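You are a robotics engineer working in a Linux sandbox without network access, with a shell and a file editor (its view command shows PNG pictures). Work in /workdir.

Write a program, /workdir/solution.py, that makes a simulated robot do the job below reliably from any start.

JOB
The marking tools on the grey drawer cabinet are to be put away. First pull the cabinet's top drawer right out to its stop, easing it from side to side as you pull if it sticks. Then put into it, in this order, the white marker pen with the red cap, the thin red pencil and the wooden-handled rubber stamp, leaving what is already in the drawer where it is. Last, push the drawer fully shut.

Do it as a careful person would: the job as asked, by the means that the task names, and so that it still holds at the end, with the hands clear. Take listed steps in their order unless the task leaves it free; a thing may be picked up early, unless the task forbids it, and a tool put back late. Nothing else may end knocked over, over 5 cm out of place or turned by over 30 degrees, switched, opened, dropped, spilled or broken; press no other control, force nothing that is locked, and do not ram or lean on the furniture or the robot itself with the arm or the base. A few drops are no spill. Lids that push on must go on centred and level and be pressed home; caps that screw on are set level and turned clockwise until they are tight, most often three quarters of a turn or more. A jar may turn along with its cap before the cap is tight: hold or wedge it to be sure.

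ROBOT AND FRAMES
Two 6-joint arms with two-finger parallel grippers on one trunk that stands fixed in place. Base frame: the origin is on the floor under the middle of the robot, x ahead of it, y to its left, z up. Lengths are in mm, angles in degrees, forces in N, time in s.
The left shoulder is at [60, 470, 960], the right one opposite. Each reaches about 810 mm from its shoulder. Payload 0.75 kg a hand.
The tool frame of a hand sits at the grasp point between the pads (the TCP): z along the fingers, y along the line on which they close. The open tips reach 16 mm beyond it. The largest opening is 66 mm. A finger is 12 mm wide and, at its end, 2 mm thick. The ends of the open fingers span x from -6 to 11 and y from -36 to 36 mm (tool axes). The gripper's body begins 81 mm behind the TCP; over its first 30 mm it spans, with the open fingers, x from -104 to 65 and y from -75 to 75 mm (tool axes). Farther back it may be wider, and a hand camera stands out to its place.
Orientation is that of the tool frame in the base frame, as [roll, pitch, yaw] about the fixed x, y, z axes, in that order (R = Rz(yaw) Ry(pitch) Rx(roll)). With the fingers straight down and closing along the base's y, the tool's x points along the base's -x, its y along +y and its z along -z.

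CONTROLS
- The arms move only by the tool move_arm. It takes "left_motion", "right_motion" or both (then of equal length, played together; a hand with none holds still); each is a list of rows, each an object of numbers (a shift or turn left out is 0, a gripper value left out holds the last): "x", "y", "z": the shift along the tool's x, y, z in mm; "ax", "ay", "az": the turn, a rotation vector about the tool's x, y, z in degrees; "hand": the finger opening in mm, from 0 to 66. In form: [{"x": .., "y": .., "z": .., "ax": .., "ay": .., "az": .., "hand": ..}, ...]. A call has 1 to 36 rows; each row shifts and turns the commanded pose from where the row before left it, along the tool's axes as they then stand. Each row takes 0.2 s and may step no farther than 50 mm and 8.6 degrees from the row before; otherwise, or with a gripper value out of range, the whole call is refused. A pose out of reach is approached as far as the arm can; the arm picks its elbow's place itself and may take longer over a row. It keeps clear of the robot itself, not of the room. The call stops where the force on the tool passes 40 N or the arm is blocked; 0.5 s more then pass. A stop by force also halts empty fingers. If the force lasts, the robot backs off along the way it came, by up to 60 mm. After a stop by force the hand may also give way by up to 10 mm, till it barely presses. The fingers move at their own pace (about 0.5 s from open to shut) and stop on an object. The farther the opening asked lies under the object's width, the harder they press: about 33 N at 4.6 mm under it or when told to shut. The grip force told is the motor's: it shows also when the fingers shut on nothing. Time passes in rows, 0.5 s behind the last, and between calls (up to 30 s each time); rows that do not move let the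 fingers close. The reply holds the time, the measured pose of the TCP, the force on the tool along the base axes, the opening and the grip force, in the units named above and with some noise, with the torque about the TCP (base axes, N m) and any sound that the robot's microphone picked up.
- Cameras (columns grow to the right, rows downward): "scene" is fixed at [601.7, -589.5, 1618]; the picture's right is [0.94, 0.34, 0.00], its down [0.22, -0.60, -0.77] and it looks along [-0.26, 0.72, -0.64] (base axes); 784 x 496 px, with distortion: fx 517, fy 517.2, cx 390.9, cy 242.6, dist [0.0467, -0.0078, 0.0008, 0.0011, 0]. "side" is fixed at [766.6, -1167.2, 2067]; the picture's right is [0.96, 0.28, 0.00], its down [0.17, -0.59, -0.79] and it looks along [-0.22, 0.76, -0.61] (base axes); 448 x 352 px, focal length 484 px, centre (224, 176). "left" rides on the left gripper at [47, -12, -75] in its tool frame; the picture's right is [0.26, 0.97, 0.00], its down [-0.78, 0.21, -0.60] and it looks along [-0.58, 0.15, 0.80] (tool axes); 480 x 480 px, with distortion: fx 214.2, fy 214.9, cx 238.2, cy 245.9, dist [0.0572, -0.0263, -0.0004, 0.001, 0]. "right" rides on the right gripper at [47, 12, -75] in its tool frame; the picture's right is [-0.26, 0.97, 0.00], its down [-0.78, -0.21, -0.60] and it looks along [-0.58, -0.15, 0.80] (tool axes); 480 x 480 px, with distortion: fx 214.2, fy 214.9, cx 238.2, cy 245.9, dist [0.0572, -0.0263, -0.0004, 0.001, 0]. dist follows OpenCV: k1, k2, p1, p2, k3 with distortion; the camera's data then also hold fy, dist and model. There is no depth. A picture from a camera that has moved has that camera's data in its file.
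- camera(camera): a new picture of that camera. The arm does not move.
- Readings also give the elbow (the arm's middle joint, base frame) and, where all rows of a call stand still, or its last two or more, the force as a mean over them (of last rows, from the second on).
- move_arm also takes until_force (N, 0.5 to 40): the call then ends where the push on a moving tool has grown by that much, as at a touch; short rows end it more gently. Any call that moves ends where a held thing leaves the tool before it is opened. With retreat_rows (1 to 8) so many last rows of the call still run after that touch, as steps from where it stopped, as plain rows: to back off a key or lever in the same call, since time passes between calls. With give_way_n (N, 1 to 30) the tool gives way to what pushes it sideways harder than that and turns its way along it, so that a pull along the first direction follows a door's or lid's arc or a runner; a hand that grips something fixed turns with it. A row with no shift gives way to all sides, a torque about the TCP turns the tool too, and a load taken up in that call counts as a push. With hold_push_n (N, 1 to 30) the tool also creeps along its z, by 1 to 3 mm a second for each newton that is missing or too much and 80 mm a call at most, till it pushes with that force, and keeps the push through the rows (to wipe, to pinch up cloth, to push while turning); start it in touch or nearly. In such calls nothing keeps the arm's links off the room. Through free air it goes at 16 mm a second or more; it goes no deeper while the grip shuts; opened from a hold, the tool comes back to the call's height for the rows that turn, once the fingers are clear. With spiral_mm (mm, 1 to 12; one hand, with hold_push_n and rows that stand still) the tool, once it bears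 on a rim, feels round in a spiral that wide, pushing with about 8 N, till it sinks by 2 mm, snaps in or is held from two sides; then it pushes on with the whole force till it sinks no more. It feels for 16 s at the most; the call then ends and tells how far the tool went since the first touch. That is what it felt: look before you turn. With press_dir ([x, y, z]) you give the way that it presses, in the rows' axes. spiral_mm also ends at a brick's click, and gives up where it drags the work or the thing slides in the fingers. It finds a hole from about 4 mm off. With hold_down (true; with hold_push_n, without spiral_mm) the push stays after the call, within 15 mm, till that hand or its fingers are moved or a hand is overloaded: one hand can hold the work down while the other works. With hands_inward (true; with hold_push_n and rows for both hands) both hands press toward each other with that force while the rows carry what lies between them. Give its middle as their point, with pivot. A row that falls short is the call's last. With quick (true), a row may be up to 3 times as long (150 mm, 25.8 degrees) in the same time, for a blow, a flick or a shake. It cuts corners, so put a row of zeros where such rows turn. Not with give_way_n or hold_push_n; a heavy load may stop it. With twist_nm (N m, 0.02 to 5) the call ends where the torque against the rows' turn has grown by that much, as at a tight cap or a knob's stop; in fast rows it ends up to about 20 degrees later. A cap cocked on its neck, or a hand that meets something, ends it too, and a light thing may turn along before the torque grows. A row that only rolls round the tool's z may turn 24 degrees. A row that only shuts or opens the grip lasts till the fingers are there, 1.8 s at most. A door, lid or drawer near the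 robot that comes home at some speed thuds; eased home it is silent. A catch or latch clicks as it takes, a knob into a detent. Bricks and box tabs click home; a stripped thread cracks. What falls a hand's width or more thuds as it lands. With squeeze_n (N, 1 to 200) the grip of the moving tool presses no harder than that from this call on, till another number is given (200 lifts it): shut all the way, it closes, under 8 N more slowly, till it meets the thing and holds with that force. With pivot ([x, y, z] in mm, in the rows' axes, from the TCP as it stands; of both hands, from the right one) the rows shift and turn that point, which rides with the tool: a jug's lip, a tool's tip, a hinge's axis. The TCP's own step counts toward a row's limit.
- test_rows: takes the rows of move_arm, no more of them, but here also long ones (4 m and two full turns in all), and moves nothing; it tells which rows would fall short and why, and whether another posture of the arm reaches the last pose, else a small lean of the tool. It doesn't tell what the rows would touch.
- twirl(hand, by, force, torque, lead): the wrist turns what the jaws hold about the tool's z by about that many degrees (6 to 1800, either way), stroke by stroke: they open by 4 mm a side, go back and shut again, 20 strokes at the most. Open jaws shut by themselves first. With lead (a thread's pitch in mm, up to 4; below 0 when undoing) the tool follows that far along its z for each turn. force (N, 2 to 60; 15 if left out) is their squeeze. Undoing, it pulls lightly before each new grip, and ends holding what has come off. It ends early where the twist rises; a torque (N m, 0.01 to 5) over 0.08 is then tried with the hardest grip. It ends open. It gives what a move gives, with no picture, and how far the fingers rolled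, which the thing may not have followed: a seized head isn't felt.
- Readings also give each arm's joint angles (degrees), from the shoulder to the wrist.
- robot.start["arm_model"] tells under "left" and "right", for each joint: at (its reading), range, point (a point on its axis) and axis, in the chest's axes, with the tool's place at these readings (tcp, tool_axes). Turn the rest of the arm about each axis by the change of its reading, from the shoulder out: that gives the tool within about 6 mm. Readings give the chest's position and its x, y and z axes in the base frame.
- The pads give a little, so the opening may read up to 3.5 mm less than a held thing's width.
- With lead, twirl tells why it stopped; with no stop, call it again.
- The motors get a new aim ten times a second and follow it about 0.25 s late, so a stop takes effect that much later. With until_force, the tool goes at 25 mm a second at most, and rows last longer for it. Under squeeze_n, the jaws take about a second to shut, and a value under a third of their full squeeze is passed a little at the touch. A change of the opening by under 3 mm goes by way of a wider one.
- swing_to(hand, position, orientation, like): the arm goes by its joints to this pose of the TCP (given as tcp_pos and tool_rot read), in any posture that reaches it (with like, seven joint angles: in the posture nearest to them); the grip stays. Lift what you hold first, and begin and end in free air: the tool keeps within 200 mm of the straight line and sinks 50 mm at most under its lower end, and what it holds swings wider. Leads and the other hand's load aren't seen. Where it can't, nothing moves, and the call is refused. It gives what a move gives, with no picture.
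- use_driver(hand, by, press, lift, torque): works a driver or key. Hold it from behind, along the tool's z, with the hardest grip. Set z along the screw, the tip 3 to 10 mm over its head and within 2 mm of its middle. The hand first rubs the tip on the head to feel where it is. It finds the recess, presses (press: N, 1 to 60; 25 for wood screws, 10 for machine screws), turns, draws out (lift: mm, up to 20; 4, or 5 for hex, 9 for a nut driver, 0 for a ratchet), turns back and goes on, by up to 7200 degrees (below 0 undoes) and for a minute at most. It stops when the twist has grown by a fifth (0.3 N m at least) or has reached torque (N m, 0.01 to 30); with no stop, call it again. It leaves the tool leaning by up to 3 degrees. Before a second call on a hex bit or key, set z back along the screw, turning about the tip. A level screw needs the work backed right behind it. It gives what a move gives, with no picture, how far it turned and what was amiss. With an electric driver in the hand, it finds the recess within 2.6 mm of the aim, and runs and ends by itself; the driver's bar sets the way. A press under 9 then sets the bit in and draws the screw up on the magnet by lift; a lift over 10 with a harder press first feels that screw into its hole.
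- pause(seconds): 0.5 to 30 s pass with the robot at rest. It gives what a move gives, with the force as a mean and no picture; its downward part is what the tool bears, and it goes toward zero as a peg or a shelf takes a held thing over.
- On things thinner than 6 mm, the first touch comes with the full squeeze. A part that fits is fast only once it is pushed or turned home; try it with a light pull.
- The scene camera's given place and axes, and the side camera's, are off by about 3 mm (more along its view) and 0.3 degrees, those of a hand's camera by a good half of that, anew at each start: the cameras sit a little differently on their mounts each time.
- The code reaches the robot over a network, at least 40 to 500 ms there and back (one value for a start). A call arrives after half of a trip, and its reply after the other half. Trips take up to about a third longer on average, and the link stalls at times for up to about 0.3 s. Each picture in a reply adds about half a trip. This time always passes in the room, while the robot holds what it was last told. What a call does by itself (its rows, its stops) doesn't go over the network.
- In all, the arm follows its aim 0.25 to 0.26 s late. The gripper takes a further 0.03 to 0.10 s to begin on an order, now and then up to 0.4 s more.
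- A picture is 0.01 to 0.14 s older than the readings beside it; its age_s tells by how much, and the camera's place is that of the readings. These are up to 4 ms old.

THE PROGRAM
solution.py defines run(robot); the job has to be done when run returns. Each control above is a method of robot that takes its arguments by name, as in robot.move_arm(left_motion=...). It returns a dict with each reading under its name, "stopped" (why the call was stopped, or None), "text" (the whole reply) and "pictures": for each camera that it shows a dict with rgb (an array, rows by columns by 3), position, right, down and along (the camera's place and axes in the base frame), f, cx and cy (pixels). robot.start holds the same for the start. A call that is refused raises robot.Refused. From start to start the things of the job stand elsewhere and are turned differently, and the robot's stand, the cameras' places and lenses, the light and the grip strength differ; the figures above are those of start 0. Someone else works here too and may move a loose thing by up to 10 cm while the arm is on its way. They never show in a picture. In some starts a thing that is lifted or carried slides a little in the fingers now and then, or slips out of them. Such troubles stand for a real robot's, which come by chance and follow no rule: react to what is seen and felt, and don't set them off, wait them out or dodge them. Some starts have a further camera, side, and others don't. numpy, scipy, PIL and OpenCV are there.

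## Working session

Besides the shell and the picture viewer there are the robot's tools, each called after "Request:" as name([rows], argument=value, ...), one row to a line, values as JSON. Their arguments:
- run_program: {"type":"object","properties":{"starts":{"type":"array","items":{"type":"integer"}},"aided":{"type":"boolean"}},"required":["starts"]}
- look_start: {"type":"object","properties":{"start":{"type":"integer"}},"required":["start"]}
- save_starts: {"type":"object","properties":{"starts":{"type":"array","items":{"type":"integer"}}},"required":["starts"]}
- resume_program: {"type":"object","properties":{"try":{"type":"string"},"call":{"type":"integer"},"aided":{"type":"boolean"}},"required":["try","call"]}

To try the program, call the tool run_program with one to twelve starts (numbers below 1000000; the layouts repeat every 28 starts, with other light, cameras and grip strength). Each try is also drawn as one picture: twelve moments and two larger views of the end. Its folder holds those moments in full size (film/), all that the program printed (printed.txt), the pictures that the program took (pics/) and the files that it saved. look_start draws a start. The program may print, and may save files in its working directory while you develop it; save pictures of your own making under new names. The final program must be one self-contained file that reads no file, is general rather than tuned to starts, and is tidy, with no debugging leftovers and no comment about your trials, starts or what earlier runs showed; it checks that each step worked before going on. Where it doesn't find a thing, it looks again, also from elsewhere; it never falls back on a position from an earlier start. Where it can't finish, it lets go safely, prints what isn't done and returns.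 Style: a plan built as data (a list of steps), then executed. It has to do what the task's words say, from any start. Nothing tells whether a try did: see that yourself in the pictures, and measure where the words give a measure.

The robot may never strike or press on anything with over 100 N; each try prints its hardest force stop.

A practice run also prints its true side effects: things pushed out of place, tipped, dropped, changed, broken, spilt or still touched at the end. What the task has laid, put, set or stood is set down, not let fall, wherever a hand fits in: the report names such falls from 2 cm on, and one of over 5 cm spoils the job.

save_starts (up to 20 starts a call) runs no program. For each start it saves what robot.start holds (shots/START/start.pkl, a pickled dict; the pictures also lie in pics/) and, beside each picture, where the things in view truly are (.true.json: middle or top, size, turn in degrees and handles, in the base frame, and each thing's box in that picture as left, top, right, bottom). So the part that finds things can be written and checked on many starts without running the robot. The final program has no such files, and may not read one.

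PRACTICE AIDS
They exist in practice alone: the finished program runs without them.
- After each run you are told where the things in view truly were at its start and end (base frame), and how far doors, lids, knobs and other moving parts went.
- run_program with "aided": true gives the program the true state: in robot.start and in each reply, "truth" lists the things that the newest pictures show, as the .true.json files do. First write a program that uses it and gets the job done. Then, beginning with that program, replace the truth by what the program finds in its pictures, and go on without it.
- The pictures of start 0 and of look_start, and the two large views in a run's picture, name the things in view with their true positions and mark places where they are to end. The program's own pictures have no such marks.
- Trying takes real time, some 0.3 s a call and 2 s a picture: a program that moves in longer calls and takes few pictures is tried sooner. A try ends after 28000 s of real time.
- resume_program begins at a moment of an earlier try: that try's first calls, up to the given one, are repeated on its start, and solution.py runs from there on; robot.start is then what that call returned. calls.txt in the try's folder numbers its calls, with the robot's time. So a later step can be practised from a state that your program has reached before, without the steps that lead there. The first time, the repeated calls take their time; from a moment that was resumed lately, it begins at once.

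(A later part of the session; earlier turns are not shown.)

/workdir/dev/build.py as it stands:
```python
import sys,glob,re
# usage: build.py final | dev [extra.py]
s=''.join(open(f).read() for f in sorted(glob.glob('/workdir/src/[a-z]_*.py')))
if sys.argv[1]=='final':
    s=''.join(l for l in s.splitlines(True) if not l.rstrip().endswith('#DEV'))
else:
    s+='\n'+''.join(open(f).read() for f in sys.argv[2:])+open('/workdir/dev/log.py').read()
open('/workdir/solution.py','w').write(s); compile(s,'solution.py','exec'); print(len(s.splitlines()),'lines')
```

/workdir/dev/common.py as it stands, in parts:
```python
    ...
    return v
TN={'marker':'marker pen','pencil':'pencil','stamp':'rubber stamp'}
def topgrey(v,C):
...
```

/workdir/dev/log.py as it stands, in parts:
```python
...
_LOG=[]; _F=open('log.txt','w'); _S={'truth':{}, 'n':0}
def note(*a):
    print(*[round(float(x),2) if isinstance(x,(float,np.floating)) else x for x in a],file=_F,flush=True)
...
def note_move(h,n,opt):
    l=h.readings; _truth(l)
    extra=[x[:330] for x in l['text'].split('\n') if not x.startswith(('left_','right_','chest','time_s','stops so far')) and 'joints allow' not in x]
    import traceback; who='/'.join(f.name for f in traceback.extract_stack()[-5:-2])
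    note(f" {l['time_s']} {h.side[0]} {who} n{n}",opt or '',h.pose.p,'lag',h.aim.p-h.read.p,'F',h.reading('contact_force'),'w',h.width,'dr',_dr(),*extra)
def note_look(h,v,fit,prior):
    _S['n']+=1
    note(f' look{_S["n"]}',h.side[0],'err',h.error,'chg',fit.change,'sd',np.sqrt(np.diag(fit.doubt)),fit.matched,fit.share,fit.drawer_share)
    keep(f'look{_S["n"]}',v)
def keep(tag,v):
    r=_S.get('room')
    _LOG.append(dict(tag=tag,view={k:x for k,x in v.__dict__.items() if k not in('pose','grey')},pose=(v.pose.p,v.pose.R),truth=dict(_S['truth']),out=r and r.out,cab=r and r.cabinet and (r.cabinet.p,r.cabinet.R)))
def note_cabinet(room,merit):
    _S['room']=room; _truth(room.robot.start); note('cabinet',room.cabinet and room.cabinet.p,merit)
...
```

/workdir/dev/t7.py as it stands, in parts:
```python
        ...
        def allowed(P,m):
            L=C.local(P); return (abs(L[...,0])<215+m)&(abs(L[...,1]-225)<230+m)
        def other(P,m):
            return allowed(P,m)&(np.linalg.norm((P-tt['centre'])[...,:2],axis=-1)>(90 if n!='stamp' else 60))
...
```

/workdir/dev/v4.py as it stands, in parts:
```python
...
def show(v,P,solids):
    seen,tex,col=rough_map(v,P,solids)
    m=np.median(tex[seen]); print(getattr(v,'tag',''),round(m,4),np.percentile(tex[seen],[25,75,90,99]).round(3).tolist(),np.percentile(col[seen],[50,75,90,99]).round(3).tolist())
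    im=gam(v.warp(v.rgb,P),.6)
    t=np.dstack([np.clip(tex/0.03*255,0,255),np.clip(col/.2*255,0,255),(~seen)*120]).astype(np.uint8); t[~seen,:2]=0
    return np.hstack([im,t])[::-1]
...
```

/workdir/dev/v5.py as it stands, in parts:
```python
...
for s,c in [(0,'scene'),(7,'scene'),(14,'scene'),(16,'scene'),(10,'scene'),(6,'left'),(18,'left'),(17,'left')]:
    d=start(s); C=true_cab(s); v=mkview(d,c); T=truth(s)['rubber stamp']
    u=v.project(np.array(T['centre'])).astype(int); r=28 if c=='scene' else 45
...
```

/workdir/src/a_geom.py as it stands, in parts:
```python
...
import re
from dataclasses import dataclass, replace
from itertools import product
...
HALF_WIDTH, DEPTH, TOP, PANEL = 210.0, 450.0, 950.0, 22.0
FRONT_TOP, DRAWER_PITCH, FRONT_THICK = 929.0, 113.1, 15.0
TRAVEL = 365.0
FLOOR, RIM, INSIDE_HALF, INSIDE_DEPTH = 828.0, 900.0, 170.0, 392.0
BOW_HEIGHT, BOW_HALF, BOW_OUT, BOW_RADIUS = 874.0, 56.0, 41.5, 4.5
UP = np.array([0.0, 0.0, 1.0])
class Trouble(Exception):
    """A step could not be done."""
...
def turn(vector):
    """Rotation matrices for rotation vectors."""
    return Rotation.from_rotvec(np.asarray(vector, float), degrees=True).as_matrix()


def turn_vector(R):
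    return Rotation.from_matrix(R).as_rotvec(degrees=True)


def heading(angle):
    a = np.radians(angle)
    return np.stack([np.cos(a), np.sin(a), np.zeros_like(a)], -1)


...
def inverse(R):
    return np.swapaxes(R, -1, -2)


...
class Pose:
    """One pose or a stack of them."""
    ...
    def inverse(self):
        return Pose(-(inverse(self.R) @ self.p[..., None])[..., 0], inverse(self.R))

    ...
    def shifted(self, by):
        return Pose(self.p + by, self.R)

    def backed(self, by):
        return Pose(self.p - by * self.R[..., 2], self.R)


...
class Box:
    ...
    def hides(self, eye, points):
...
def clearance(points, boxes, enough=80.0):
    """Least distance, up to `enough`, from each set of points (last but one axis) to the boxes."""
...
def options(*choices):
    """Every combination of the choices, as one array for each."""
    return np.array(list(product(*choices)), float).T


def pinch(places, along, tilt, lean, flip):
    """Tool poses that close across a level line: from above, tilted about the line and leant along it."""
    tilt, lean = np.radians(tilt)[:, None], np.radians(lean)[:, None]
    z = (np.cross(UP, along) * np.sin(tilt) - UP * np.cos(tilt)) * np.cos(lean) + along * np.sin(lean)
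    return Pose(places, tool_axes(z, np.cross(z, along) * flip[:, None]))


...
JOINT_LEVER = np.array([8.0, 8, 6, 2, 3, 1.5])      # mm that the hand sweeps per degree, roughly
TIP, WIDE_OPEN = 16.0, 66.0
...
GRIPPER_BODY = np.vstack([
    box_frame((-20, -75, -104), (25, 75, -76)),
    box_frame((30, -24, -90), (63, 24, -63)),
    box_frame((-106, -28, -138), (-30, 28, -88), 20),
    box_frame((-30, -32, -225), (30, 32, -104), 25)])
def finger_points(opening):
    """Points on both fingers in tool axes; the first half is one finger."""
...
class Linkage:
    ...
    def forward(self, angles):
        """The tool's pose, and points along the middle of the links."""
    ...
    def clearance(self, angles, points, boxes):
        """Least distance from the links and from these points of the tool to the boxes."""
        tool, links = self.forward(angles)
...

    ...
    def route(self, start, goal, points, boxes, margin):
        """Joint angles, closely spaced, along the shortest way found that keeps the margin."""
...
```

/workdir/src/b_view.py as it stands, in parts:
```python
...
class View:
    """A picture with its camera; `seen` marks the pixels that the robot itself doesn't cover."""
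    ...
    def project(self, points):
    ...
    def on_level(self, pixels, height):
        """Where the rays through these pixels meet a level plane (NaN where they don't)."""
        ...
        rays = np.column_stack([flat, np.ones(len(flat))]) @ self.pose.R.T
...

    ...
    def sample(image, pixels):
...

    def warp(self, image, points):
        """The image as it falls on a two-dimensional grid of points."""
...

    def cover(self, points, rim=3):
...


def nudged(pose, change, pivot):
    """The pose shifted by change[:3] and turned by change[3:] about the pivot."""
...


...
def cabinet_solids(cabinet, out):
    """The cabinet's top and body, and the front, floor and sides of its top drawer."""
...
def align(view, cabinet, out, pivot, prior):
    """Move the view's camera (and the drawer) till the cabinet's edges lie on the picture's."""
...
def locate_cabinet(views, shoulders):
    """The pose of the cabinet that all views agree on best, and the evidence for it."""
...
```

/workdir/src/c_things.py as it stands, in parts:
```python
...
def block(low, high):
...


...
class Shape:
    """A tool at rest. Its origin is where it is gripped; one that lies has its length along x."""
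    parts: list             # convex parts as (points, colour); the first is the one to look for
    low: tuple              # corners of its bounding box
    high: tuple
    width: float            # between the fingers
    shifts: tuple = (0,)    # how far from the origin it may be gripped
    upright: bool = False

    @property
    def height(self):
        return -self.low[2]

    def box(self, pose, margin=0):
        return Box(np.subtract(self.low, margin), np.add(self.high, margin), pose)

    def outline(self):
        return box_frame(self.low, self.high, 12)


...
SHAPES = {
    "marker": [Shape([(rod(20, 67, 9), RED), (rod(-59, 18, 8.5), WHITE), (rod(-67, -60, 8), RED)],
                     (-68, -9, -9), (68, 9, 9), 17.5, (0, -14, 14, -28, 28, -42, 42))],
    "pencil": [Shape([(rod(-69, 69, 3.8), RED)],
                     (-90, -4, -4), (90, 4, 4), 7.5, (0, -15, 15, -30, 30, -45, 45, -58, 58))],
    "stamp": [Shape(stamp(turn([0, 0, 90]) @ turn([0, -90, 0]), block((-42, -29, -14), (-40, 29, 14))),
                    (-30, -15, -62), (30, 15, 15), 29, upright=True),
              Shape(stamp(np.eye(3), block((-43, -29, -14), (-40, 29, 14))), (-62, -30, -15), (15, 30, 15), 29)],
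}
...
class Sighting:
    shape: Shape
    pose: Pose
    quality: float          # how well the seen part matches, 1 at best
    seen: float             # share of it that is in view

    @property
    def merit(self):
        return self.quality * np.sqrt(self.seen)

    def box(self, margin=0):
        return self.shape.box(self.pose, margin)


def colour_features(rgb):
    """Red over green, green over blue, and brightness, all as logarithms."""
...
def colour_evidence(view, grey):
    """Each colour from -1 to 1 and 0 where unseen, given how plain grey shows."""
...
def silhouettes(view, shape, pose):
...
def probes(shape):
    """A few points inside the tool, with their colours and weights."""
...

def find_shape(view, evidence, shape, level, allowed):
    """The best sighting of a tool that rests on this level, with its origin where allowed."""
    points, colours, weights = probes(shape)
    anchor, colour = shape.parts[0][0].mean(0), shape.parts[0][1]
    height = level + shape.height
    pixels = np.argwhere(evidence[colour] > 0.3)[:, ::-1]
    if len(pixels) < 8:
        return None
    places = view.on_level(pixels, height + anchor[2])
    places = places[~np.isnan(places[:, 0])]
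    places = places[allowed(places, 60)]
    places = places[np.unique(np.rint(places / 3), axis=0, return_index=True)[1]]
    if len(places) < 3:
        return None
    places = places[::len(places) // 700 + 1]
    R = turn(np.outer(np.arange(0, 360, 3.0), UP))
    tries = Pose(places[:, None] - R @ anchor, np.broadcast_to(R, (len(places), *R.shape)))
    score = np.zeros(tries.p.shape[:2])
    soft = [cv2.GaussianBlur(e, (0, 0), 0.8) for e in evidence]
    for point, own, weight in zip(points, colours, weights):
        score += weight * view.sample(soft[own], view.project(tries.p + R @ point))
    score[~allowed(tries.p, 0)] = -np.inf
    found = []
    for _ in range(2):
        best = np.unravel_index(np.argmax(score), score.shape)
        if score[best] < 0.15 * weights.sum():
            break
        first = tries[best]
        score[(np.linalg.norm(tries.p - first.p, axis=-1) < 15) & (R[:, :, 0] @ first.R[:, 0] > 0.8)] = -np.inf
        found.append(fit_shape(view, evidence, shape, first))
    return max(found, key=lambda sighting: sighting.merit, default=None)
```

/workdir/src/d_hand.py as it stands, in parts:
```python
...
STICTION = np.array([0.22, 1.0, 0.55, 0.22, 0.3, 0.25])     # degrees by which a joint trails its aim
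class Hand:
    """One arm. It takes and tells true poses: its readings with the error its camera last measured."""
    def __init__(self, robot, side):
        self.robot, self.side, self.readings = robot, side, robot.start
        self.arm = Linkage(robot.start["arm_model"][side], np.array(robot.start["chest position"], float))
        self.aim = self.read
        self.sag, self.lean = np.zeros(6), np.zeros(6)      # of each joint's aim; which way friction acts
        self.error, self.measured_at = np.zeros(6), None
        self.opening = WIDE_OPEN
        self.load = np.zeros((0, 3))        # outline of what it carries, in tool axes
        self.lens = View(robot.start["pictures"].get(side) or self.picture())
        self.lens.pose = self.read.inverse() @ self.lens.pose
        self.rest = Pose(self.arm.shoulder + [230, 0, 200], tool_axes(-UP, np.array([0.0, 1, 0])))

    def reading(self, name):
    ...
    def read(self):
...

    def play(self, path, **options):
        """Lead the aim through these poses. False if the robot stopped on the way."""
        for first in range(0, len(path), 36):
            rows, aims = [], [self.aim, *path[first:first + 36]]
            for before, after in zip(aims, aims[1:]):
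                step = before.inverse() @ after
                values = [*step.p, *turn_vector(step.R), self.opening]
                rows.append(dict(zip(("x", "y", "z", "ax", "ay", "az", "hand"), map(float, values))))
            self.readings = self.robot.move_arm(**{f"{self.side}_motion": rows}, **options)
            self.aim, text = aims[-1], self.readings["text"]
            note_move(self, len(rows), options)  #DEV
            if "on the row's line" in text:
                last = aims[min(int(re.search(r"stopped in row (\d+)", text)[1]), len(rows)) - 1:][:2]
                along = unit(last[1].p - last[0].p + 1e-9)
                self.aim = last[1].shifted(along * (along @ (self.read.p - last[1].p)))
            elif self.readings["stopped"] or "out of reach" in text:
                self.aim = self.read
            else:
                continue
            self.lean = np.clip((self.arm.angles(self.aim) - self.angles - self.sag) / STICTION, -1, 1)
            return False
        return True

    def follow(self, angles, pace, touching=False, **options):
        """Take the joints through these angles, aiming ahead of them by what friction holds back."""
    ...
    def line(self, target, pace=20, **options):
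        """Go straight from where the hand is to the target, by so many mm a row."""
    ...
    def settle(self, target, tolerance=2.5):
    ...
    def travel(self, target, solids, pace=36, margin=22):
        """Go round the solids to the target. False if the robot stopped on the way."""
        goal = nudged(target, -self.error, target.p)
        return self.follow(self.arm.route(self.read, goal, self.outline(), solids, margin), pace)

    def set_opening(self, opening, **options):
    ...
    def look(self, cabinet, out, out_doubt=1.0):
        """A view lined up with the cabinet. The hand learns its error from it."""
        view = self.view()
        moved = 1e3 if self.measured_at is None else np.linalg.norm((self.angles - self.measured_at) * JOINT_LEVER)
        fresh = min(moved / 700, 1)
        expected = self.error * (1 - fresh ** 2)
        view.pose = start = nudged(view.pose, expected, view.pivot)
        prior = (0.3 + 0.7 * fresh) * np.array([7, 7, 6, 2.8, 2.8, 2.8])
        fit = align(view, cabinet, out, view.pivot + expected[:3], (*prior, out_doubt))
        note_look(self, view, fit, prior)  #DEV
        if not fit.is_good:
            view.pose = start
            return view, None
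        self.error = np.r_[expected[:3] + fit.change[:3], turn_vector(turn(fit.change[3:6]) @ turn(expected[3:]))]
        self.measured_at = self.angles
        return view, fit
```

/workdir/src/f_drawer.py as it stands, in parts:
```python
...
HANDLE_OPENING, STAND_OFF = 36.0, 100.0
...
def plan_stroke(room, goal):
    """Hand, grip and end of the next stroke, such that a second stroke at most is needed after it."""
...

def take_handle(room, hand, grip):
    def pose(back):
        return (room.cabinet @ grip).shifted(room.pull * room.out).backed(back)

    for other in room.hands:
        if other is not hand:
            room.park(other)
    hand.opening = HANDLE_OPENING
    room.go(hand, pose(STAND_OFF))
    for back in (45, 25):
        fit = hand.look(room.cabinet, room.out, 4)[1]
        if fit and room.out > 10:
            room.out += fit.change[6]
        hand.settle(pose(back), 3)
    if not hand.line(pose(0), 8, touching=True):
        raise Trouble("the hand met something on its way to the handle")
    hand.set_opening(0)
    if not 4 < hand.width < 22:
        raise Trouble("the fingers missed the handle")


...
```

```bash
cd /workdir && python - <<'E'
s=open('src/c_things.py').read()
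s=s.replace('''    width: float            # between the fingers
''','''    width: float            # between the fingers
    opening: float          # of the fingers on their way to it
''')
s=s.replace("17.5, (0, -14","17.5, 38, (0, -14").replace("7.5, (0, -15","7.5, 28, (0, -15").replace("29, upright=True","29, 60, upright=True").replace("(15, 30, 15), 29)]","(15, 30, 15), 29, 52)]")
s=s.replace('''    seen: float             # share of it that is in view

    @property
    def merit(self):
        return self.quality * np.sqrt(self.seen)
''','''    seen: float             # share of it that is in view

    @property
    def merit(self):
        return (self.quality + 0.08 * self.shape.upright) * np.sqrt(self.seen)
''')
a=s.index('def find_shape'); b=s.index('    places = places[np.unique')
s=s[:a]+'''def find_shape(view, evidence, shape, surface):
    """The best sightings of a tool that rests on the surface in this way."""
    points, colours, weights = probes(shape)
    anchor, colour = shape.parts[0][0].mean(0), shape.parts[0][1]
    pixels = np.argwhere(evidence[colour] > 0.3)[:, ::-1]
    if len(pixels) < 8:
        return []
    places = view.on_level(pixels, surface.level + shape.height + anchor[2])
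    places = places[~np.isnan(places[:, 0])]
    places = places[surface.holds(places, 60)]
'''+s[b:]
s=s.replace('''    if len(places) < 3:
        return None''','''    if len(places) < 3:
        return []''')
s=s.replace("score[~allowed(tries.p, 0)]","score[~surface.holds(tries.p, 8)]")
s=s.replace('''    return max(found, key=lambda sighting: sighting.merit, default=None)
''','''    return found


class Surface:
    """The cabinet's top or the drawer's floor: where it has shown bare, and where other things lie on it."""
    CELL = 2.0

    def __init__(self, cabinet, low, high, level, border, tall):
        self.frame, self.level, self.tall = cabinet.shifted(UP * level), level, tall
        self.low, self.high, self.corner = np.array(low), np.array(high), np.add(low, border)
        x, y = np.meshgrid(*[np.arange(a, b, self.CELL) for a, b in zip(self.corner, self.high - border)])
        self.cells = self.frame.place(np.dstack([x, y, 0 * x + 1]))
        self.clutter = np.zeros(x.shape)        # above zero: taken; below: bare; zero: not seen yet
        self.boxes = [Box((*low, 0), (*high, tall), self.frame)]

    def holds(self, points, margin=0):
        flat = self.frame.local(points)[..., :2]
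        return ((flat > self.low - margin) & (flat < self.high + margin)).all(-1)

    def visible(self, view, solids):
        mask = view.warp(view.seen, self.cells) > 0
        for solid in solids:
            mask &= ~solid.hides(view.pose.p, self.cells)
        return cv2.erode(mask.astype(np.uint8), np.ones((7, 7), np.uint8)) > 0

    def grey(self, view, visible):
        return np.median(view.warp(colour_features(view.rgb), self.cells)[visible], axis=0)

    def update(self, view, visible, tools):
        """Mark as taken what shows edges or colour and isn't one of the tools."""
        hidden = np.zeros_like(view.seen)
        for tool in tools:
            cv2.fillConvexPoly(hidden, cv2.convexHull(np.vstack(silhouettes(view, tool.shape, tool.pose))).astype(np.int32), 1)
        explained = cv2.dilate(view.warp(hidden, self.cells), np.ones((13, 13), np.uint8)) > 0
        self.clutter[explained & visible] = np.minimum(self.clutter, -0.01)[explained & visible]
        visible = visible & ~explained
        if visible.sum() < 500:
            return
        weight = visible.astype(np.float32)

        def blur(image, sigma):
            return cv2.GaussianBlur(image * weight, (0, 0), sigma) / (cv2.GaussianBlur(weight, (0, 0), sigma) + 1e-4)

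        a, b, light = np.moveaxis(view.warp(colour_features(view.rgb), self.cells) - self.grey(view, visible), 2, 0)
        edges = np.sqrt(blur((blur(light, 0.9) - blur(light, 2.2)) ** 2, 1.5))
        rough = (edges > 0.014 + 2.6 * np.percentile(edges[visible], 25)) | (np.hypot(blur(a, 1.5), blur(b, 1.5)) > 0.12)
        rough = cv2.morphologyEx((rough & visible).astype(np.uint8), cv2.MORPH_OPEN, np.ones((3, 3), np.uint8))
        taken = np.zeros_like(rough)
        for patch in self.patches(rough):
            cv2.fillConvexPoly(taken, cv2.convexHull(patch), 1)
        self.clutter[visible] = (0.6 * self.clutter + np.where(taken, 1.2, -1))[visible]

    def patches(self, mask):
        outlines = cv2.findContours(mask.astype(np.uint8), cv2.RETR_EXTERNAL, cv2.CHAIN_APPROX_SIMPLE)[0]
        return [outline for outline in outlines if cv2.contourArea(outline) * self.CELL ** 2 > 350]

    @property
    def is_known(self):
        return (self.clutter == 0).mean() < 0.12

    def box_clutter(self):
        self.boxes = []
        for patch in self.patches(self.clutter > 0):
            middle, size, yaw = cv2.minAreaRect(patch)
            half = np.array(size) * self.CELL / 2
            frame = self.frame @ Pose(np.r_[self.corner + np.array(middle) * self.CELL, 0], turn(UP * yaw))
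            self.boxes.append(Box((*-half, 0), (*half, self.tall), frame))

    def spare(self, points):
        """How far each set of points stays, seen from above, from all that hasn't shown bare."""
        free = cv2.distanceTransform(np.pad(self.clutter < 0, 1).astype(np.uint8), cv2.DIST_L2, 5) * self.CELL
        return View.sample(free, (self.frame.local(points)[..., :2] - self.corner) / self.CELL + 1).min(-1)
''')
open('src/c_things.py','w').write(s)

s=open('src/d_hand.py').read()
s=s.replace('''        self.aim = self.read
        self.sag,''','''        self.aim, self.aim_is_sure = self.read, False
        self.sag,''')
s=s.replace('''            self.lean = np.clip((self.arm.angles(self.aim) - self.angles - self.sag) / STICTION, -1, 1)
            return False
        return True
''','''            self.aim_is_sure = False
            self.lean = np.clip((self.arm.angles(self.aim) - self.angles - self.sag) / STICTION, -1, 1)
            return False
        return True

    def confirm_aim(self):
        """Rows count from the commanded pose, which no reading tells: in free air, command it outright."""
        if not self.aim_is_sure:
            with suppress(self.robot.Refused):
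                self.readings = self.robot.swing_to(
                    hand=self.side, position=self.aim.p.tolist(), like=self.reading("joint angles").tolist(),
                    orientation=Rotation.from_matrix(self.aim.R).as_euler("xyz", True).tolist())
                self.aim_is_sure = True
                note_move(self, 0, {})  #DEV

    @property
    def at_ease(self):
        """The aim under which the hand presses on nothing where it is."""
        return self.arm.forward(self.angles + self.sag)[0]
''')
s=s.replace('''        goal = nudged(target, -self.error, target.p)
        return self.follow(self.arm.route(self.read, goal, self.outline(), solids, margin), pace)
''','''        self.confirm_aim()
        goal = nudged(target, -self.error, target.p)
        return self.follow(self.arm.route(self.read, goal, self.outline(), solids, margin), pace)

    def touch_down(self, target):
        """Lower the hand to the target and on, in small steps, till it bears on something."""
        if not self.line(target.shifted(UP * 5), 6, touching=True):
            raise Trouble(f"the {self.side} hand was stopped on its way down")
        for _ in range(9):
            height = self.read.p[2]
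            if not self.play([self.aim.shifted(-UP * 2), self.aim.shifted(-UP * 4)]) or height - self.read.p[2] < 1.7:
                note("   touch", self.pose.p - target.p)  #DEV
                return
        raise Trouble(f"the {self.side} hand felt nothing under it")
''')
s=s.replace('''        if not fit.is_good:
            view.pose = start
            return view, None''','''        if not fit.is_good:
            view.pose, self.error = start, expected
            return view, None''')
open('src/d_hand.py','w').write(s)
s=open('src/a_geom.py').read()
s=s.replace("from dataclasses import dataclass, replace","from contextlib import suppress\nfrom dataclasses import dataclass")
open('src/a_geom.py','w').write(s)
E
cat > src/e_room.py <<'E'

# ---------------------------------------------------------------- what is known of the room

STAND = Box((-250, -640, 780), (200, 640, 835))


class Room:
    """The robot, the cabinet and the things on it and in it, as far as they have been seen."""

    def __init__(self, robot):
        self.robot = robot
        self.hands = [Hand(robot, "left"), Hand(robot, "right")]
        self.cameras = {name: None for name in ("scene", "side") if name in robot.start["pictures"]}
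        self.cabinet, self.out = None, 0.0
        self.top = self.floor = None
        self.tools = {}         # sightings, by name
        self.held = None        # name of the tool in the hand, and its sighting in tool axes

    @property
    def pull(self):
        return -self.cabinet.R[:, 1]

    @property
    def surfaces(self):
        return [surface for surface in (self.top, self.floor) if surface]

    @property
    def picker(self):
        """The hand that is nearer to the cabinet's top."""
        return min(self.hands, key=lambda hand: np.linalg.norm(hand.arm.shoulder - self.top.cells.mean((0, 1))))

    def surface_under(self, tool):
        return self.top if tool.pose.p[2] > TOP else self.floor

    def fixtures(self, out, but=None):
        """All that stands in the room with the drawer so far out, but for one thing."""
        if self.cabinet is None:
            return [STAND]
        boxes = cabinet_solids(self.cabinet, out) + [
            STAND, Box((-2000, DEPTH + 5, 0), (2000, DEPTH + 500, 2500), self.cabinet),
            Box((-62, -47, 0), (62, 0, BOW_HEIGHT - DRAWER_PITCH + 8), self.cabinet)]
        if but != "handle":
            boxes.append(Box((-62, -47 - out, BOW_HEIGHT - 8), (62, -out, BOW_HEIGHT + 8), self.cabinet))
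        boxes += [tool.box(2) for name, tool in self.tools.items() if name != but]
        return boxes + [box for surface in self.surfaces for box in surface.boxes]

    def solids(self, hand, but=None):
        """All that this hand must keep clear of."""
        others = [box for other in self.hands if other is not hand for box in other.arm.boxes(other.pose)]
        return self.fixtures(self.out, but) + others

    def go(self, hand, target, **options):
        if not hand.travel(target, self.solids(hand), **options):
            raise Trouble(f"the {hand.side} arm was stopped on its way")

    def park(self, but=None):
        for hand in self.hands:
            if hand is not but and np.linalg.norm(hand.pose.p - hand.rest.p) > 40:
                self.go(hand, hand.rest)

    def fixed_view(self, name, picture=None):
        view = View(picture or self.robot.camera(camera=name)["pictures"][name])
        view.pose = self.cameras[name] or view.pose
        cube = block((-26, -26, -26), (26, 26, 26))
        for hand in self.hands:
            links = hand.arm.forward(hand.arm.angles(hand.pose))[1]
            for start, end in ((hand.arm.shoulder, links[5]), (links[5], links[-1])):
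                view.cover(np.vstack([start + cube, end + cube]))
            view.cover(hand.pose.place(hand.outline()))
        return view

    def scan(self, view, is_aligned=True):
        """Bring the tools and the clutter up to date from a view. Returns the names of the tools seen."""
        solids, seen = cabinet_solids(self.cabinet, self.out), set()
        for surface in self.surfaces:
            visible = surface.visible(view, solids)
            if visible.mean() < 0.04:
                continue
            evidence = colour_evidence(view, surface.grey(view, visible))
            for name in SHAPES:
                known = self.tools.get(name)
                if (self.held and self.held[0] == name) or (known and self.surface_under(known) is not surface):
                    continue
                found = [tool for shape in SHAPES[name] for tool in find_shape(view, evidence, shape, surface)]
                note_found(self, name, found, known)  #DEV
                found = [tool for tool in found if tool.quality > 0.3 and self.shows(view, tool) > (
                    0.3 if known and np.linalg.norm(tool.pose.p - known.pose.p) < 25 else 0.55)]
                if found:
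                    self.tools[name] = max(found, key=lambda tool: tool.merit)
                    seen.add(name)
                elif known and is_aligned and self.shows(view, known) > 0.8:
                    del self.tools[name]
            if is_aligned:
                surface.update(view, visible, self.tools.values())
                if surface.is_known:
                    surface.box_clutter()
        note_scan(self, view)  #DEV
        return seen

    def shows(self, view, tool):
        """The share of a tool that neither the robot nor the cabinet hides."""
        points = tool.pose.place(probes(tool.shape)[0])
        free = view.sample(view.seen, view.project(points)) > 0
        for solid in cabinet_solids(self.cabinet, self.out):
            free &= ~solid.hides(view.pose.p, points)
        return free.mean()

    def look(self, hand):
        view, fit = hand.look(self.cabinet, self.out)
        return self.scan(view, fit is not None)

    def vantage(self, hand, points, used):
        """A free pose, away from those used, from which the hand's camera sees many of the points."""
        x, y, z, yaw, pitch = options(*[range(-200, 201, 50)] * 2, (120, 170, 230), range(0, 360, 30), (0, 20, 40))
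        R = turn(np.outer(yaw, UP)) @ turn(np.outer(pitch, [0, 1, 0])) @ hand.rest.R
        poses = Pose(np.column_stack([x, y, z + TOP]) + points.mean(0) * [1, 1, 0], R)
        poses = poses[hand.arm.slack(poses) > 6]
        local = poses.inverse().place(points)
        hand.lens.seen = np.pad(np.ones_like(hand.lens.seen)[15:-25, 15:-15], ((15, 25), (15, 15)))
        for finger in np.split(finger_points(WIDE_OPEN), 2):
            hand.lens.cover(finger, 12)
        sees = hand.lens.sample(hand.lens.seen, hand.lens.project(local)) > 0
        eyes = (poses @ hand.lens.pose).p
        for solid in cabinet_solids(self.cabinet, self.out):
            sees &= ~solid.hides(eyes[:, None], points)
        angles = hand.arm.angles(poses)
        score = (sees * np.minimum(330 / np.linalg.norm(local, axis=-1), 1) ** 2).mean(1) - hand.effort(angles) / 6000
        for pose in used:
            score -= 0.5 * (np.linalg.norm(poses.p - pose.p, axis=1) < 80)
        best = np.argsort(-score)[:150]
        best = best[hand.arm.clearance(angles[best], hand.outline(), self.solids(hand)) > 30]
        if len(best) == 0:
            raise Trouble("no place to look from")
        return poses[best[0]], sees[best[0]]

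    def survey(self, surface, is_enough, looks=4):
        """Look the surface over with the hand's camera, from one place after another, till it is enough."""
        hand, used = self.picker, []
        everywhere = points = surface.cells[4::16, 4::16].reshape(-1, 3)
        while not is_enough() and len(used) < looks:
            self.park(but=hand)
            hand.opening = WIDE_OPEN
            pose, sees = self.vantage(hand, points, used)
            self.go(hand, pose)
            self.look(hand)
            used.append(pose)
            points = points[~sees] if (~sees).sum() > 3 else everywhere
        return is_enough()

    def locate(self, name):
        """Where a tool is; if that isn't known, it is looked for on the cabinet and in the drawer."""
        def is_found():
            return name in self.tools

        for _ in range(2):
            for camera in self.cameras:
                if not is_found():
                    self.scan(self.fixed_view(camera))
            if any(self.survey(surface, is_found, 3) for surface in self.surfaces):
                return self.tools[name]
            self.park()
        raise Trouble(f"the {name} is nowhere to be seen")


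def find_cabinet(room):
    """Find the cabinet, if need be with the hands turned other ways, and take stock of its top."""
    pictures = room.robot.start["pictures"]
    for yaw in (0, 50, -50, None):
        fixed = {name: room.fixed_view(name, pictures.get(name)) for name in room.cameras}
        views = [*fixed.values(), *(hand.view(pictures.get(hand.side)) for hand in room.hands)]
        cabinet, merit = locate_cabinet(views, np.array([hand.arm.shoulder for hand in room.hands]))
        if merit > 25:
            break
        if yaw is None:
            raise Trouble("the cabinet is nowhere to be seen")
        pictures = {}
        for hand in room.hands:
            room.go(hand, Pose(hand.rest.p, turn(UP * yaw) @ turn([0, -15, 0]) @ hand.rest.R))
    room.cabinet = cabinet
    room.top = Surface(cabinet, (-HALF_WIDTH, 0), (HALF_WIDTH, DEPTH), TOP, (PANEL + 8, 12), 80)
    note_cabinet(room, merit)  #DEV
    for name, view in reversed(fixed.items()):
        if align(view, cabinet, 0, view.pose.p, (5, 5, 5, 0.4, 0.4, 0.4, 1)).is_good:
            room.cameras[name] = view.pose
            room.scan(view)
    room.survey(room.top, lambda: room.top.is_known and len(room.tools) == len(SHAPES))
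    room.top.box_clutter()
E
cat > dev/edit.py <<'E'
s=open('src/d_hand.py').read()
s=s.replace('''    def play(self, path''','''    def effort(self, angles):
        """Roughly how far the hand sweeps on its way to these joint angles."""
        return np.linalg.norm((angles - self.angles) * JOINT_LEVER, axis=-1)

    def play(self, path''')
s=s.replace("np.linalg.norm((self.angles - self.measured_at) * JOINT_LEVER)","self.effort(self.measured_at)")
open('src/d_hand.py','w').write(s)
s=open('src/f_drawer.py').read()
a=s.index('def take_handle')
s=s[:a]+'''def measure_drawer(room, hand):
    fit = hand.look(room.cabinet, room.out, 4)[1]
    if fit and room.out > 10:
        room.out += fit.change[6]


def take_handle(room, hand, grip):
    def pose(back):
        return (room.cabinet @ grip).shifted(room.pull * room.out).backed(back)

    room.park(but=hand)
    hand.opening = HANDLE_OPENING
    room.go(hand, pose(STAND_OFF))
    for back in (45, 25):
        measure_drawer(room, hand)
        hand.settle(pose(back), 3)
    if not hand.line(pose(0), 8, touching=True):
        raise Trouble("the hand met something on its way to the handle")
    hand.set_opening(0)
    if not 4 < hand.width < 22:
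        raise Trouble("the fingers missed the handle")


def leave_handle(room, hand):
    hand.play([hand.at_ease] * 2)
    hand.set_opening(HANDLE_OPENING)
    hand.line(hand.pose.backed(30), 8)
    hand.line(hand.pose.backed(50), 15)


def haul(room, hand, way, distance, sway=0.0):
    """Aim farther along the runners, swaying to either side if asked. Returns how far the drawer came,
    and how far the aim is ahead of the hand (None if the robot stopped)."""
    along, before = room.pull * way, hand.read.p
    start = hand.at_ease.shifted(along * max((hand.aim.p - hand.at_ease.p) @ along, 0))
    path = []
    for t in np.linspace(0, 1, 25 if sway else int(distance / 6) + 3)[1:]:
        side = sway * np.sin(4 * np.pi * t)
        path.append(Pose(start.p + along * distance * t + room.cabinet.R[:, 0] * side, turn(UP * side / 3) @ start.R))
    free = hand.play(path)
    came = (hand.read.p - before) @ along
    room.out += came * way
    note("out", room.out, (hand.aim.p - hand.at_ease.p) @ along)  #DEV
    if hand.width < 3:
        raise Trouble("the handle slipped from the fingers")
    return came, (hand.aim.p - hand.at_ease.p) @ along if free else None


def stroke(room, hand, end, to_stop):
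    """Slide the gripped drawer to `end`, or gently against its stop there; ease it sideways where it sticks."""
    way, stalls, running_lead = np.sign(end - room.out), 0, 6.0
    for _ in range(60):
        left = (end - room.out) * way
        if left < 5 and not to_stop:
            return
        is_near = to_stop and left < 12
        step = 3 if is_near else np.clip(left - 9 * to_stop, 8, 70)
        sway = 0 if is_near or not stalls else 6 + 2 * stalls
        came, lead = haul(room, hand, way, min(step, 14) if sway else step, sway)
        if came > 0.7 * min(step, 10):
            stalls, running_lead = max(stalls - 1, 0), running_lead if lead is None or sway else lead
        elif is_near and (lead is None or lead > running_lead + 4.5) and left - came < 8:
            return
        elif lead is None or lead > running_lead + 6:
            stalls += 1
        if stalls > 6:
            break
    raise Trouble("the drawer sticks")


def slide_drawer(room, goal):
    for _ in range(5):
        hand, grip, end = plan_stroke(room, goal)
        try:
            take_handle(room, hand, grip)
            stroke(room, hand, end, end == goal)
            is_home = end == goal
        except Trouble as trouble:
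            print(f"drawer: {trouble}")
            is_home = False
        leave_handle(room, hand)
        room.out = float(np.clip(room.out, 0, TRAVEL))
        measure_drawer(room, hand)
        if is_home and abs(room.out - goal) < 8:
            room.out = goal
            return
    raise Trouble("the drawer didn't get to its stop")


def open_drawer(room):
    slide_drawer(room, TRAVEL)
    far = FRONT_THICK - TRAVEL
    room.floor = Surface(room.cabinet, (-INSIDE_HALF, far), (INSIDE_HALF, 0), FLOOR, (6, 6), 45)
    room.park(but=room.picker)
    for camera in room.cameras:
        room.scan(room.fixed_view(camera))
    start = room.picker.measured_at
    room.survey(room.floor, lambda: room.floor.is_known and room.picker.measured_at is not start)
    room.floor.box_clutter()


def shut_drawer(room):
    room.tools = {name: tool for name, tool in room.tools.items() if room.surface_under(tool) is room.top}
    room.floor = None
    slide_drawer(room, 0)
'''
open('src/f_drawer.py','w').write(s)
E
python dev/edit.py
cat > src/g_tools.py <<'E'

# ---------------------------------------------------------------- moving the tools

HOVER, NEAR = 90.0, 34.0        # heights above its goal from which the hand looks


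def tool_grips(shape):
    """Ways to pinch a tool, in its own axes, and how awkward each is."""
    if shape.upright:
        yaw, lean = options(range(0, 360, 15), range(-60, 61, 10))
        return pinch(np.outer(0 * yaw - 3, UP), heading(yaw), 0 * yaw, lean, 0 * yaw + 1), np.abs(lean) / 12
    shift, tilt, lean, flip = options(shape.shifts, (0, -8, 8, -16, 16), range(-50, 51, 10), (1, -1))
    grips = pinch(np.outer(shift, [1, 0, 0]), heading(0 * shift), tilt, lean, flip)
    lowest = grips.place(finger_points(shape.opening))[..., 2].min(1) + shape.height
    back = lowest / grips.R[:, 2, 2]
    awkward = np.abs(shift) / 14 + np.abs(lean) / 15 + np.abs(tilt) * 4 / shape.height
    deep_enough = back < TIP + 0.5
    return grips.backed(back[:, None])[deep_enough], awkward[deep_enough]


def raised(grasp, height):
    """The pose drawn back along its fingers till it is so much higher."""
    return grasp.backed(-height / grasp.R[..., 2, 2, None])


def plan_grasp(room, hand, name):
    tool = room.tools[name]
    grips, awkward = tool_grips(tool.shape)
    poses = tool.pose @ grips
    slack = np.minimum(hand.arm.slack(poses), hand.arm.slack(raised(poses, HOVER)) + 3)
    ok = slack > -8
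    poses, solids = poses[ok], room.solids(hand, name)
    fingers = finger_points(tool.shape.opening)
    fingers = fingers[fingers[:, 2] < TIP - 5]
    level = room.surface_under(tool).level
    beside = [box for box in solids if box.frame.p[2] + box.half[2] > level + 1]
    gap = np.full(ok.sum(), np.inf)
    for way in (raised(poses, height) for height in (0, 30, 60, HOVER)):
        gap = np.minimum.reduce([gap, clearance(way.place(fingers), beside),
                                 hand.arm.clearance(hand.arm.angles(way), GRIPPER_BODY, solids + [tool.box()]) - 6])
    score = (np.minimum(gap, 16) + 0.6 * np.minimum(slack[ok], 12) - awkward[ok]
             - hand.effort(hand.arm.angles(poses)) / 200)
    if not (gap > 2).any():
        raise Trouble(f"no way to grip the {name}")
    best = np.argmax(np.where(gap > 2, score, -np.inf))
    note("grasp", name, grips[ok][best].p, poses[best].R[:, 2], "gap", gap[best], "slack", slack[ok][best], "awk", awkward[ok][best])  #DEV
    return poses[best]


def aim_at(room, hand, name, grasp):
    """Look at the tool again. Returns the grasp put right, or None if the tool has moved or doesn't show."""
    before = room.tools[name]
    if name not in room.look(hand):
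        room.tools.pop(name, None)
        return None
    after = room.tools[name]
    shift = after.pose.p - before.pose.p
    yaw = 0 if after.shape.upright else (turn_vector(after.pose.R @ before.pose.R.T)[2] + 90) % 180 - 90
    note("   aim", shift, yaw)  #DEV
    if after.shape is not before.shape or np.linalg.norm(shift) > 22 or abs(yaw) > 12:
        return None
    return nudged(grasp, np.r_[shift, UP * yaw], before.pose.p)


def pick_up(room, hand, name):
    shape = room.locate(name).shape
    grasp = plan_grasp(room, hand, name)
    hand.opening = shape.opening
    room.go(hand, raised(grasp, HOVER))
    for height in (NEAR + 6 * shape.upright, 20):
        grasp = aim_at(room, hand, name, grasp)
        if grasp is None:
            raise Trouble(f"the {name} isn't where it was")
        hand.settle(raised(grasp, height), 2)
    if shape.upright:
        hand.line(grasp, 6)
        hand.settle(grasp, 3)
    else:
        hand.touch_down(grasp)
        hand.error[2] += grasp.p[2] - hand.pose.p[2]
    hand.set_opening(0)
    if not max(shape.width - 6, 2.5) < hand.width < shape.width + 4:
        hand.set_opening(shape.opening)
        raise Trouble(f"the fingers missed the {name}")
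    tool = room.tools.pop(name)
    tool.pose = grasp.inverse() @ tool.pose
    room.held, hand.load = (name, tool), tool.pose.place(shape.outline())
    hand.line(raised(hand.pose, 30), 8)


def check_load(room, hand):
    """Raise Trouble if the tool has left the fingers."""
    name, tool = room.held
    if hand.width < 0.35 * tool.shape.width:
        room.held, hand.load = None, np.zeros((0, 3))
        raise Trouble(f"the {name} slipped from the fingers")


def plan_place(room, hand, surface):
    """The hand's pose that rests the held tool on a bare part of the surface, and the height it comes down from."""
    tool = room.held[1]
    spots = surface.cells[::7, ::7].reshape(-1, 3)
    spot, yaw = options(range(len(spots)), range(0, 360, 15))
    rests = Pose(spots[spot.astype(int)] + UP * (tool.shape.height - 1), turn(np.outer(yaw, UP)) @ room.cabinet.R)
    poses, drop = rests @ tool.pose.inverse(), TOP + 30 - surface.level
    fingers = finger_points(tool.shape.opening)
    low = np.vstack([hand.load, fingers[fingers[:, 2] > 0]])
    slack = np.minimum(hand.arm.slack(poses), hand.arm.slack(poses.shifted(UP * drop)))
    poses, slack = poses[slack > -5], slack[slack > -5]
    gap = np.minimum(surface.spare(poses.place(low)), clearance(poses.place(low), [t.box() for t in room.tools.values()]) - 5)
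    reach = np.linalg.norm(poses.p - hand.arm.shoulder, axis=1)
    score = np.minimum(gap, 24) + 0.6 * np.minimum(slack, 12) - hand.effort(hand.arm.angles(poses)) / 150 - reach / 60
    best = np.argsort(-score)[:1500]
    poses, score, gap, solids = poses[best], score[best], gap[best], room.solids(hand)
    beside = [box for box in solids if box.frame.p[2] + box.half[2] > surface.level + 1]
    way = np.full(len(best), np.inf)
    for pose in (poses.shifted(UP * height) for height in np.linspace(0, drop, 5)):
        way = np.minimum.reduce([way, clearance(pose.place(np.vstack([fingers, hand.load])), beside),
                                 hand.arm.clearance(hand.arm.angles(pose), GRIPPER_BODY, solids)])
    score = np.where((way > 8) & (gap > 4), score + np.minimum(way, 26), -np.inf)
    if not np.isfinite(score).any():
        raise Trouble(f"no room for the {room.held[0]}")
    note("place", room.cabinet.local(poses[np.argmax(score)].p), "gap", gap[np.argmax(score)], "way", way[np.argmax(score)])  #DEV
    return poses[np.argmax(score)], drop


def set_down(room, hand, surface):
    check_load(room, hand)
    name, tool = room.held
    place, drop = plan_place(room, hand, surface)
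    room.go(hand, place.shifted(UP * drop), pace=22)
    for height in (NEAR, 16):
        check_load(room, hand)
        hand.look(room.cabinet, room.out)
        hand.settle(place.shifted(UP * height), 4)
    check_load(room, hand)
    hand.touch_down(place)
    check_load(room, hand)
    hand.set_opening(tool.shape.opening)
    tool.pose = place @ tool.pose
    room.tools[name], room.held, hand.load = tool, None, np.zeros((0, 3))
    hand.line(hand.pose.shifted(UP * 30), 8)
    hand.line(place.shifted(UP * drop), 20)
    if name not in room.look(hand):
        room.tools.pop(name, None)


def withdraw(room, hand):
    """After a mishap: see whether the hand still holds its tool, and get it into free air."""
    hand.set_opening(hand.opening)
    if room.held:
        with suppress(Trouble):
            check_load(room, hand)
    rise = TOP + (50 if room.held else HOVER + TIP) - hand.pose.p[2]
    if rise > 10:
        ways = [hand.pose.shifted(UP * rise), raised(hand.pose, rise)]
        hand.line(max(ways, key=lambda pose: min(hand.arm.slack(pose), 0) + clearance(pose.place(hand.outline()), room.solids(hand))), 12)


def put_away(room, name):
    hand = room.picker
    for _ in range(10):
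        try:
            if not room.held:
                pick_up(room, hand, name)
            set_down(room, hand, room.floor)
            if room.surface_under(room.locate(name)) is room.floor:
                return
        except Trouble as trouble:
            print(f"{name}: {trouble}")
            withdraw(room, hand)
    raise Trouble(f"the {name} couldn't be put into the drawer")


def clear_hands(room):
    """Set down what is still held and take both hands back."""
    for surface in room.surfaces:
        if room.held:
            with suppress(Trouble):
                set_down(room, room.picker, surface)
    room.park()


# ---------------------------------------------------------------- the job

PLAN = [
    ("find the cabinet and the tools", find_cabinet, ()),
    ("pull the top drawer out to its stop", open_drawer, ()),
    ("put the marker pen into the drawer", put_away, ("marker",)),
    ("put the pencil into the drawer", put_away, ("pencil",)),
    ("put the rubber stamp into the drawer", put_away, ("stamp",)),
    ("push the drawer shut", shut_drawer, ()),
]


def run(robot):
    room = Room(robot)
    for number, (title, step, arguments) in enumerate(PLAN):
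        try:
            step(room, *arguments)
            print(f"done: {title}")
        except (Trouble, robot.Refused) as trouble:
            print(f"stopped: {trouble}")
            print("not done: " + "; ".join(title for title, _, _ in PLAN[number:]))
            break
    try:
        clear_hands(room)
    except (Trouble, robot.Refused) as trouble:
        print(f"the hands aren't back at rest: {trouble}")
E
cat >> dev/log.py <<'E'
_TN={'marker':'marker pen','pencil':'pencil','stamp':'rubber stamp'}
def note_found(room,name,found,known):
    if not found: return
    r=max(found,key=lambda t:t.merit); t=_S['truth'].get(_TN[name]); e=''
    if r.quality<.1 and not known: return
    if t: e=((r.pose.p-t['centre'])@turn(UP*t['yaw']))[:2]
    note('   found',name,SHAPES[name].index(r.shape),room.cabinet.local(r.pose.p),'q',r.quality,'s',r.seen,'vs truth',e)
def note_scan(room,v):
    if v.pivot is None: _S['n']+=1; keep(f'look{_S["n"]}',v)
    _LOG[-1]['tools']={n:(SHAPES[n].index(t.shape),t.pose.p,t.pose.R) for n,t in room.tools.items()}
    _LOG[-1]['clutter']=[s.clutter.astype(np.float16) for s in room.surfaces]
    note('   scan',_S['n'],list(room.tools),[[(room.cabinet.local(b.frame.p)[:2].round().tolist(),(2*b.half[:2]).round().tolist()) for b in s.boxes] for s in room.surfaces])
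_print=print
def print(*a,**k):
    _print(*a,**k)
    if 'file' not in k: note('>>>',*a)
E
python dev/build.py dev
```

```text
1637 lines
```

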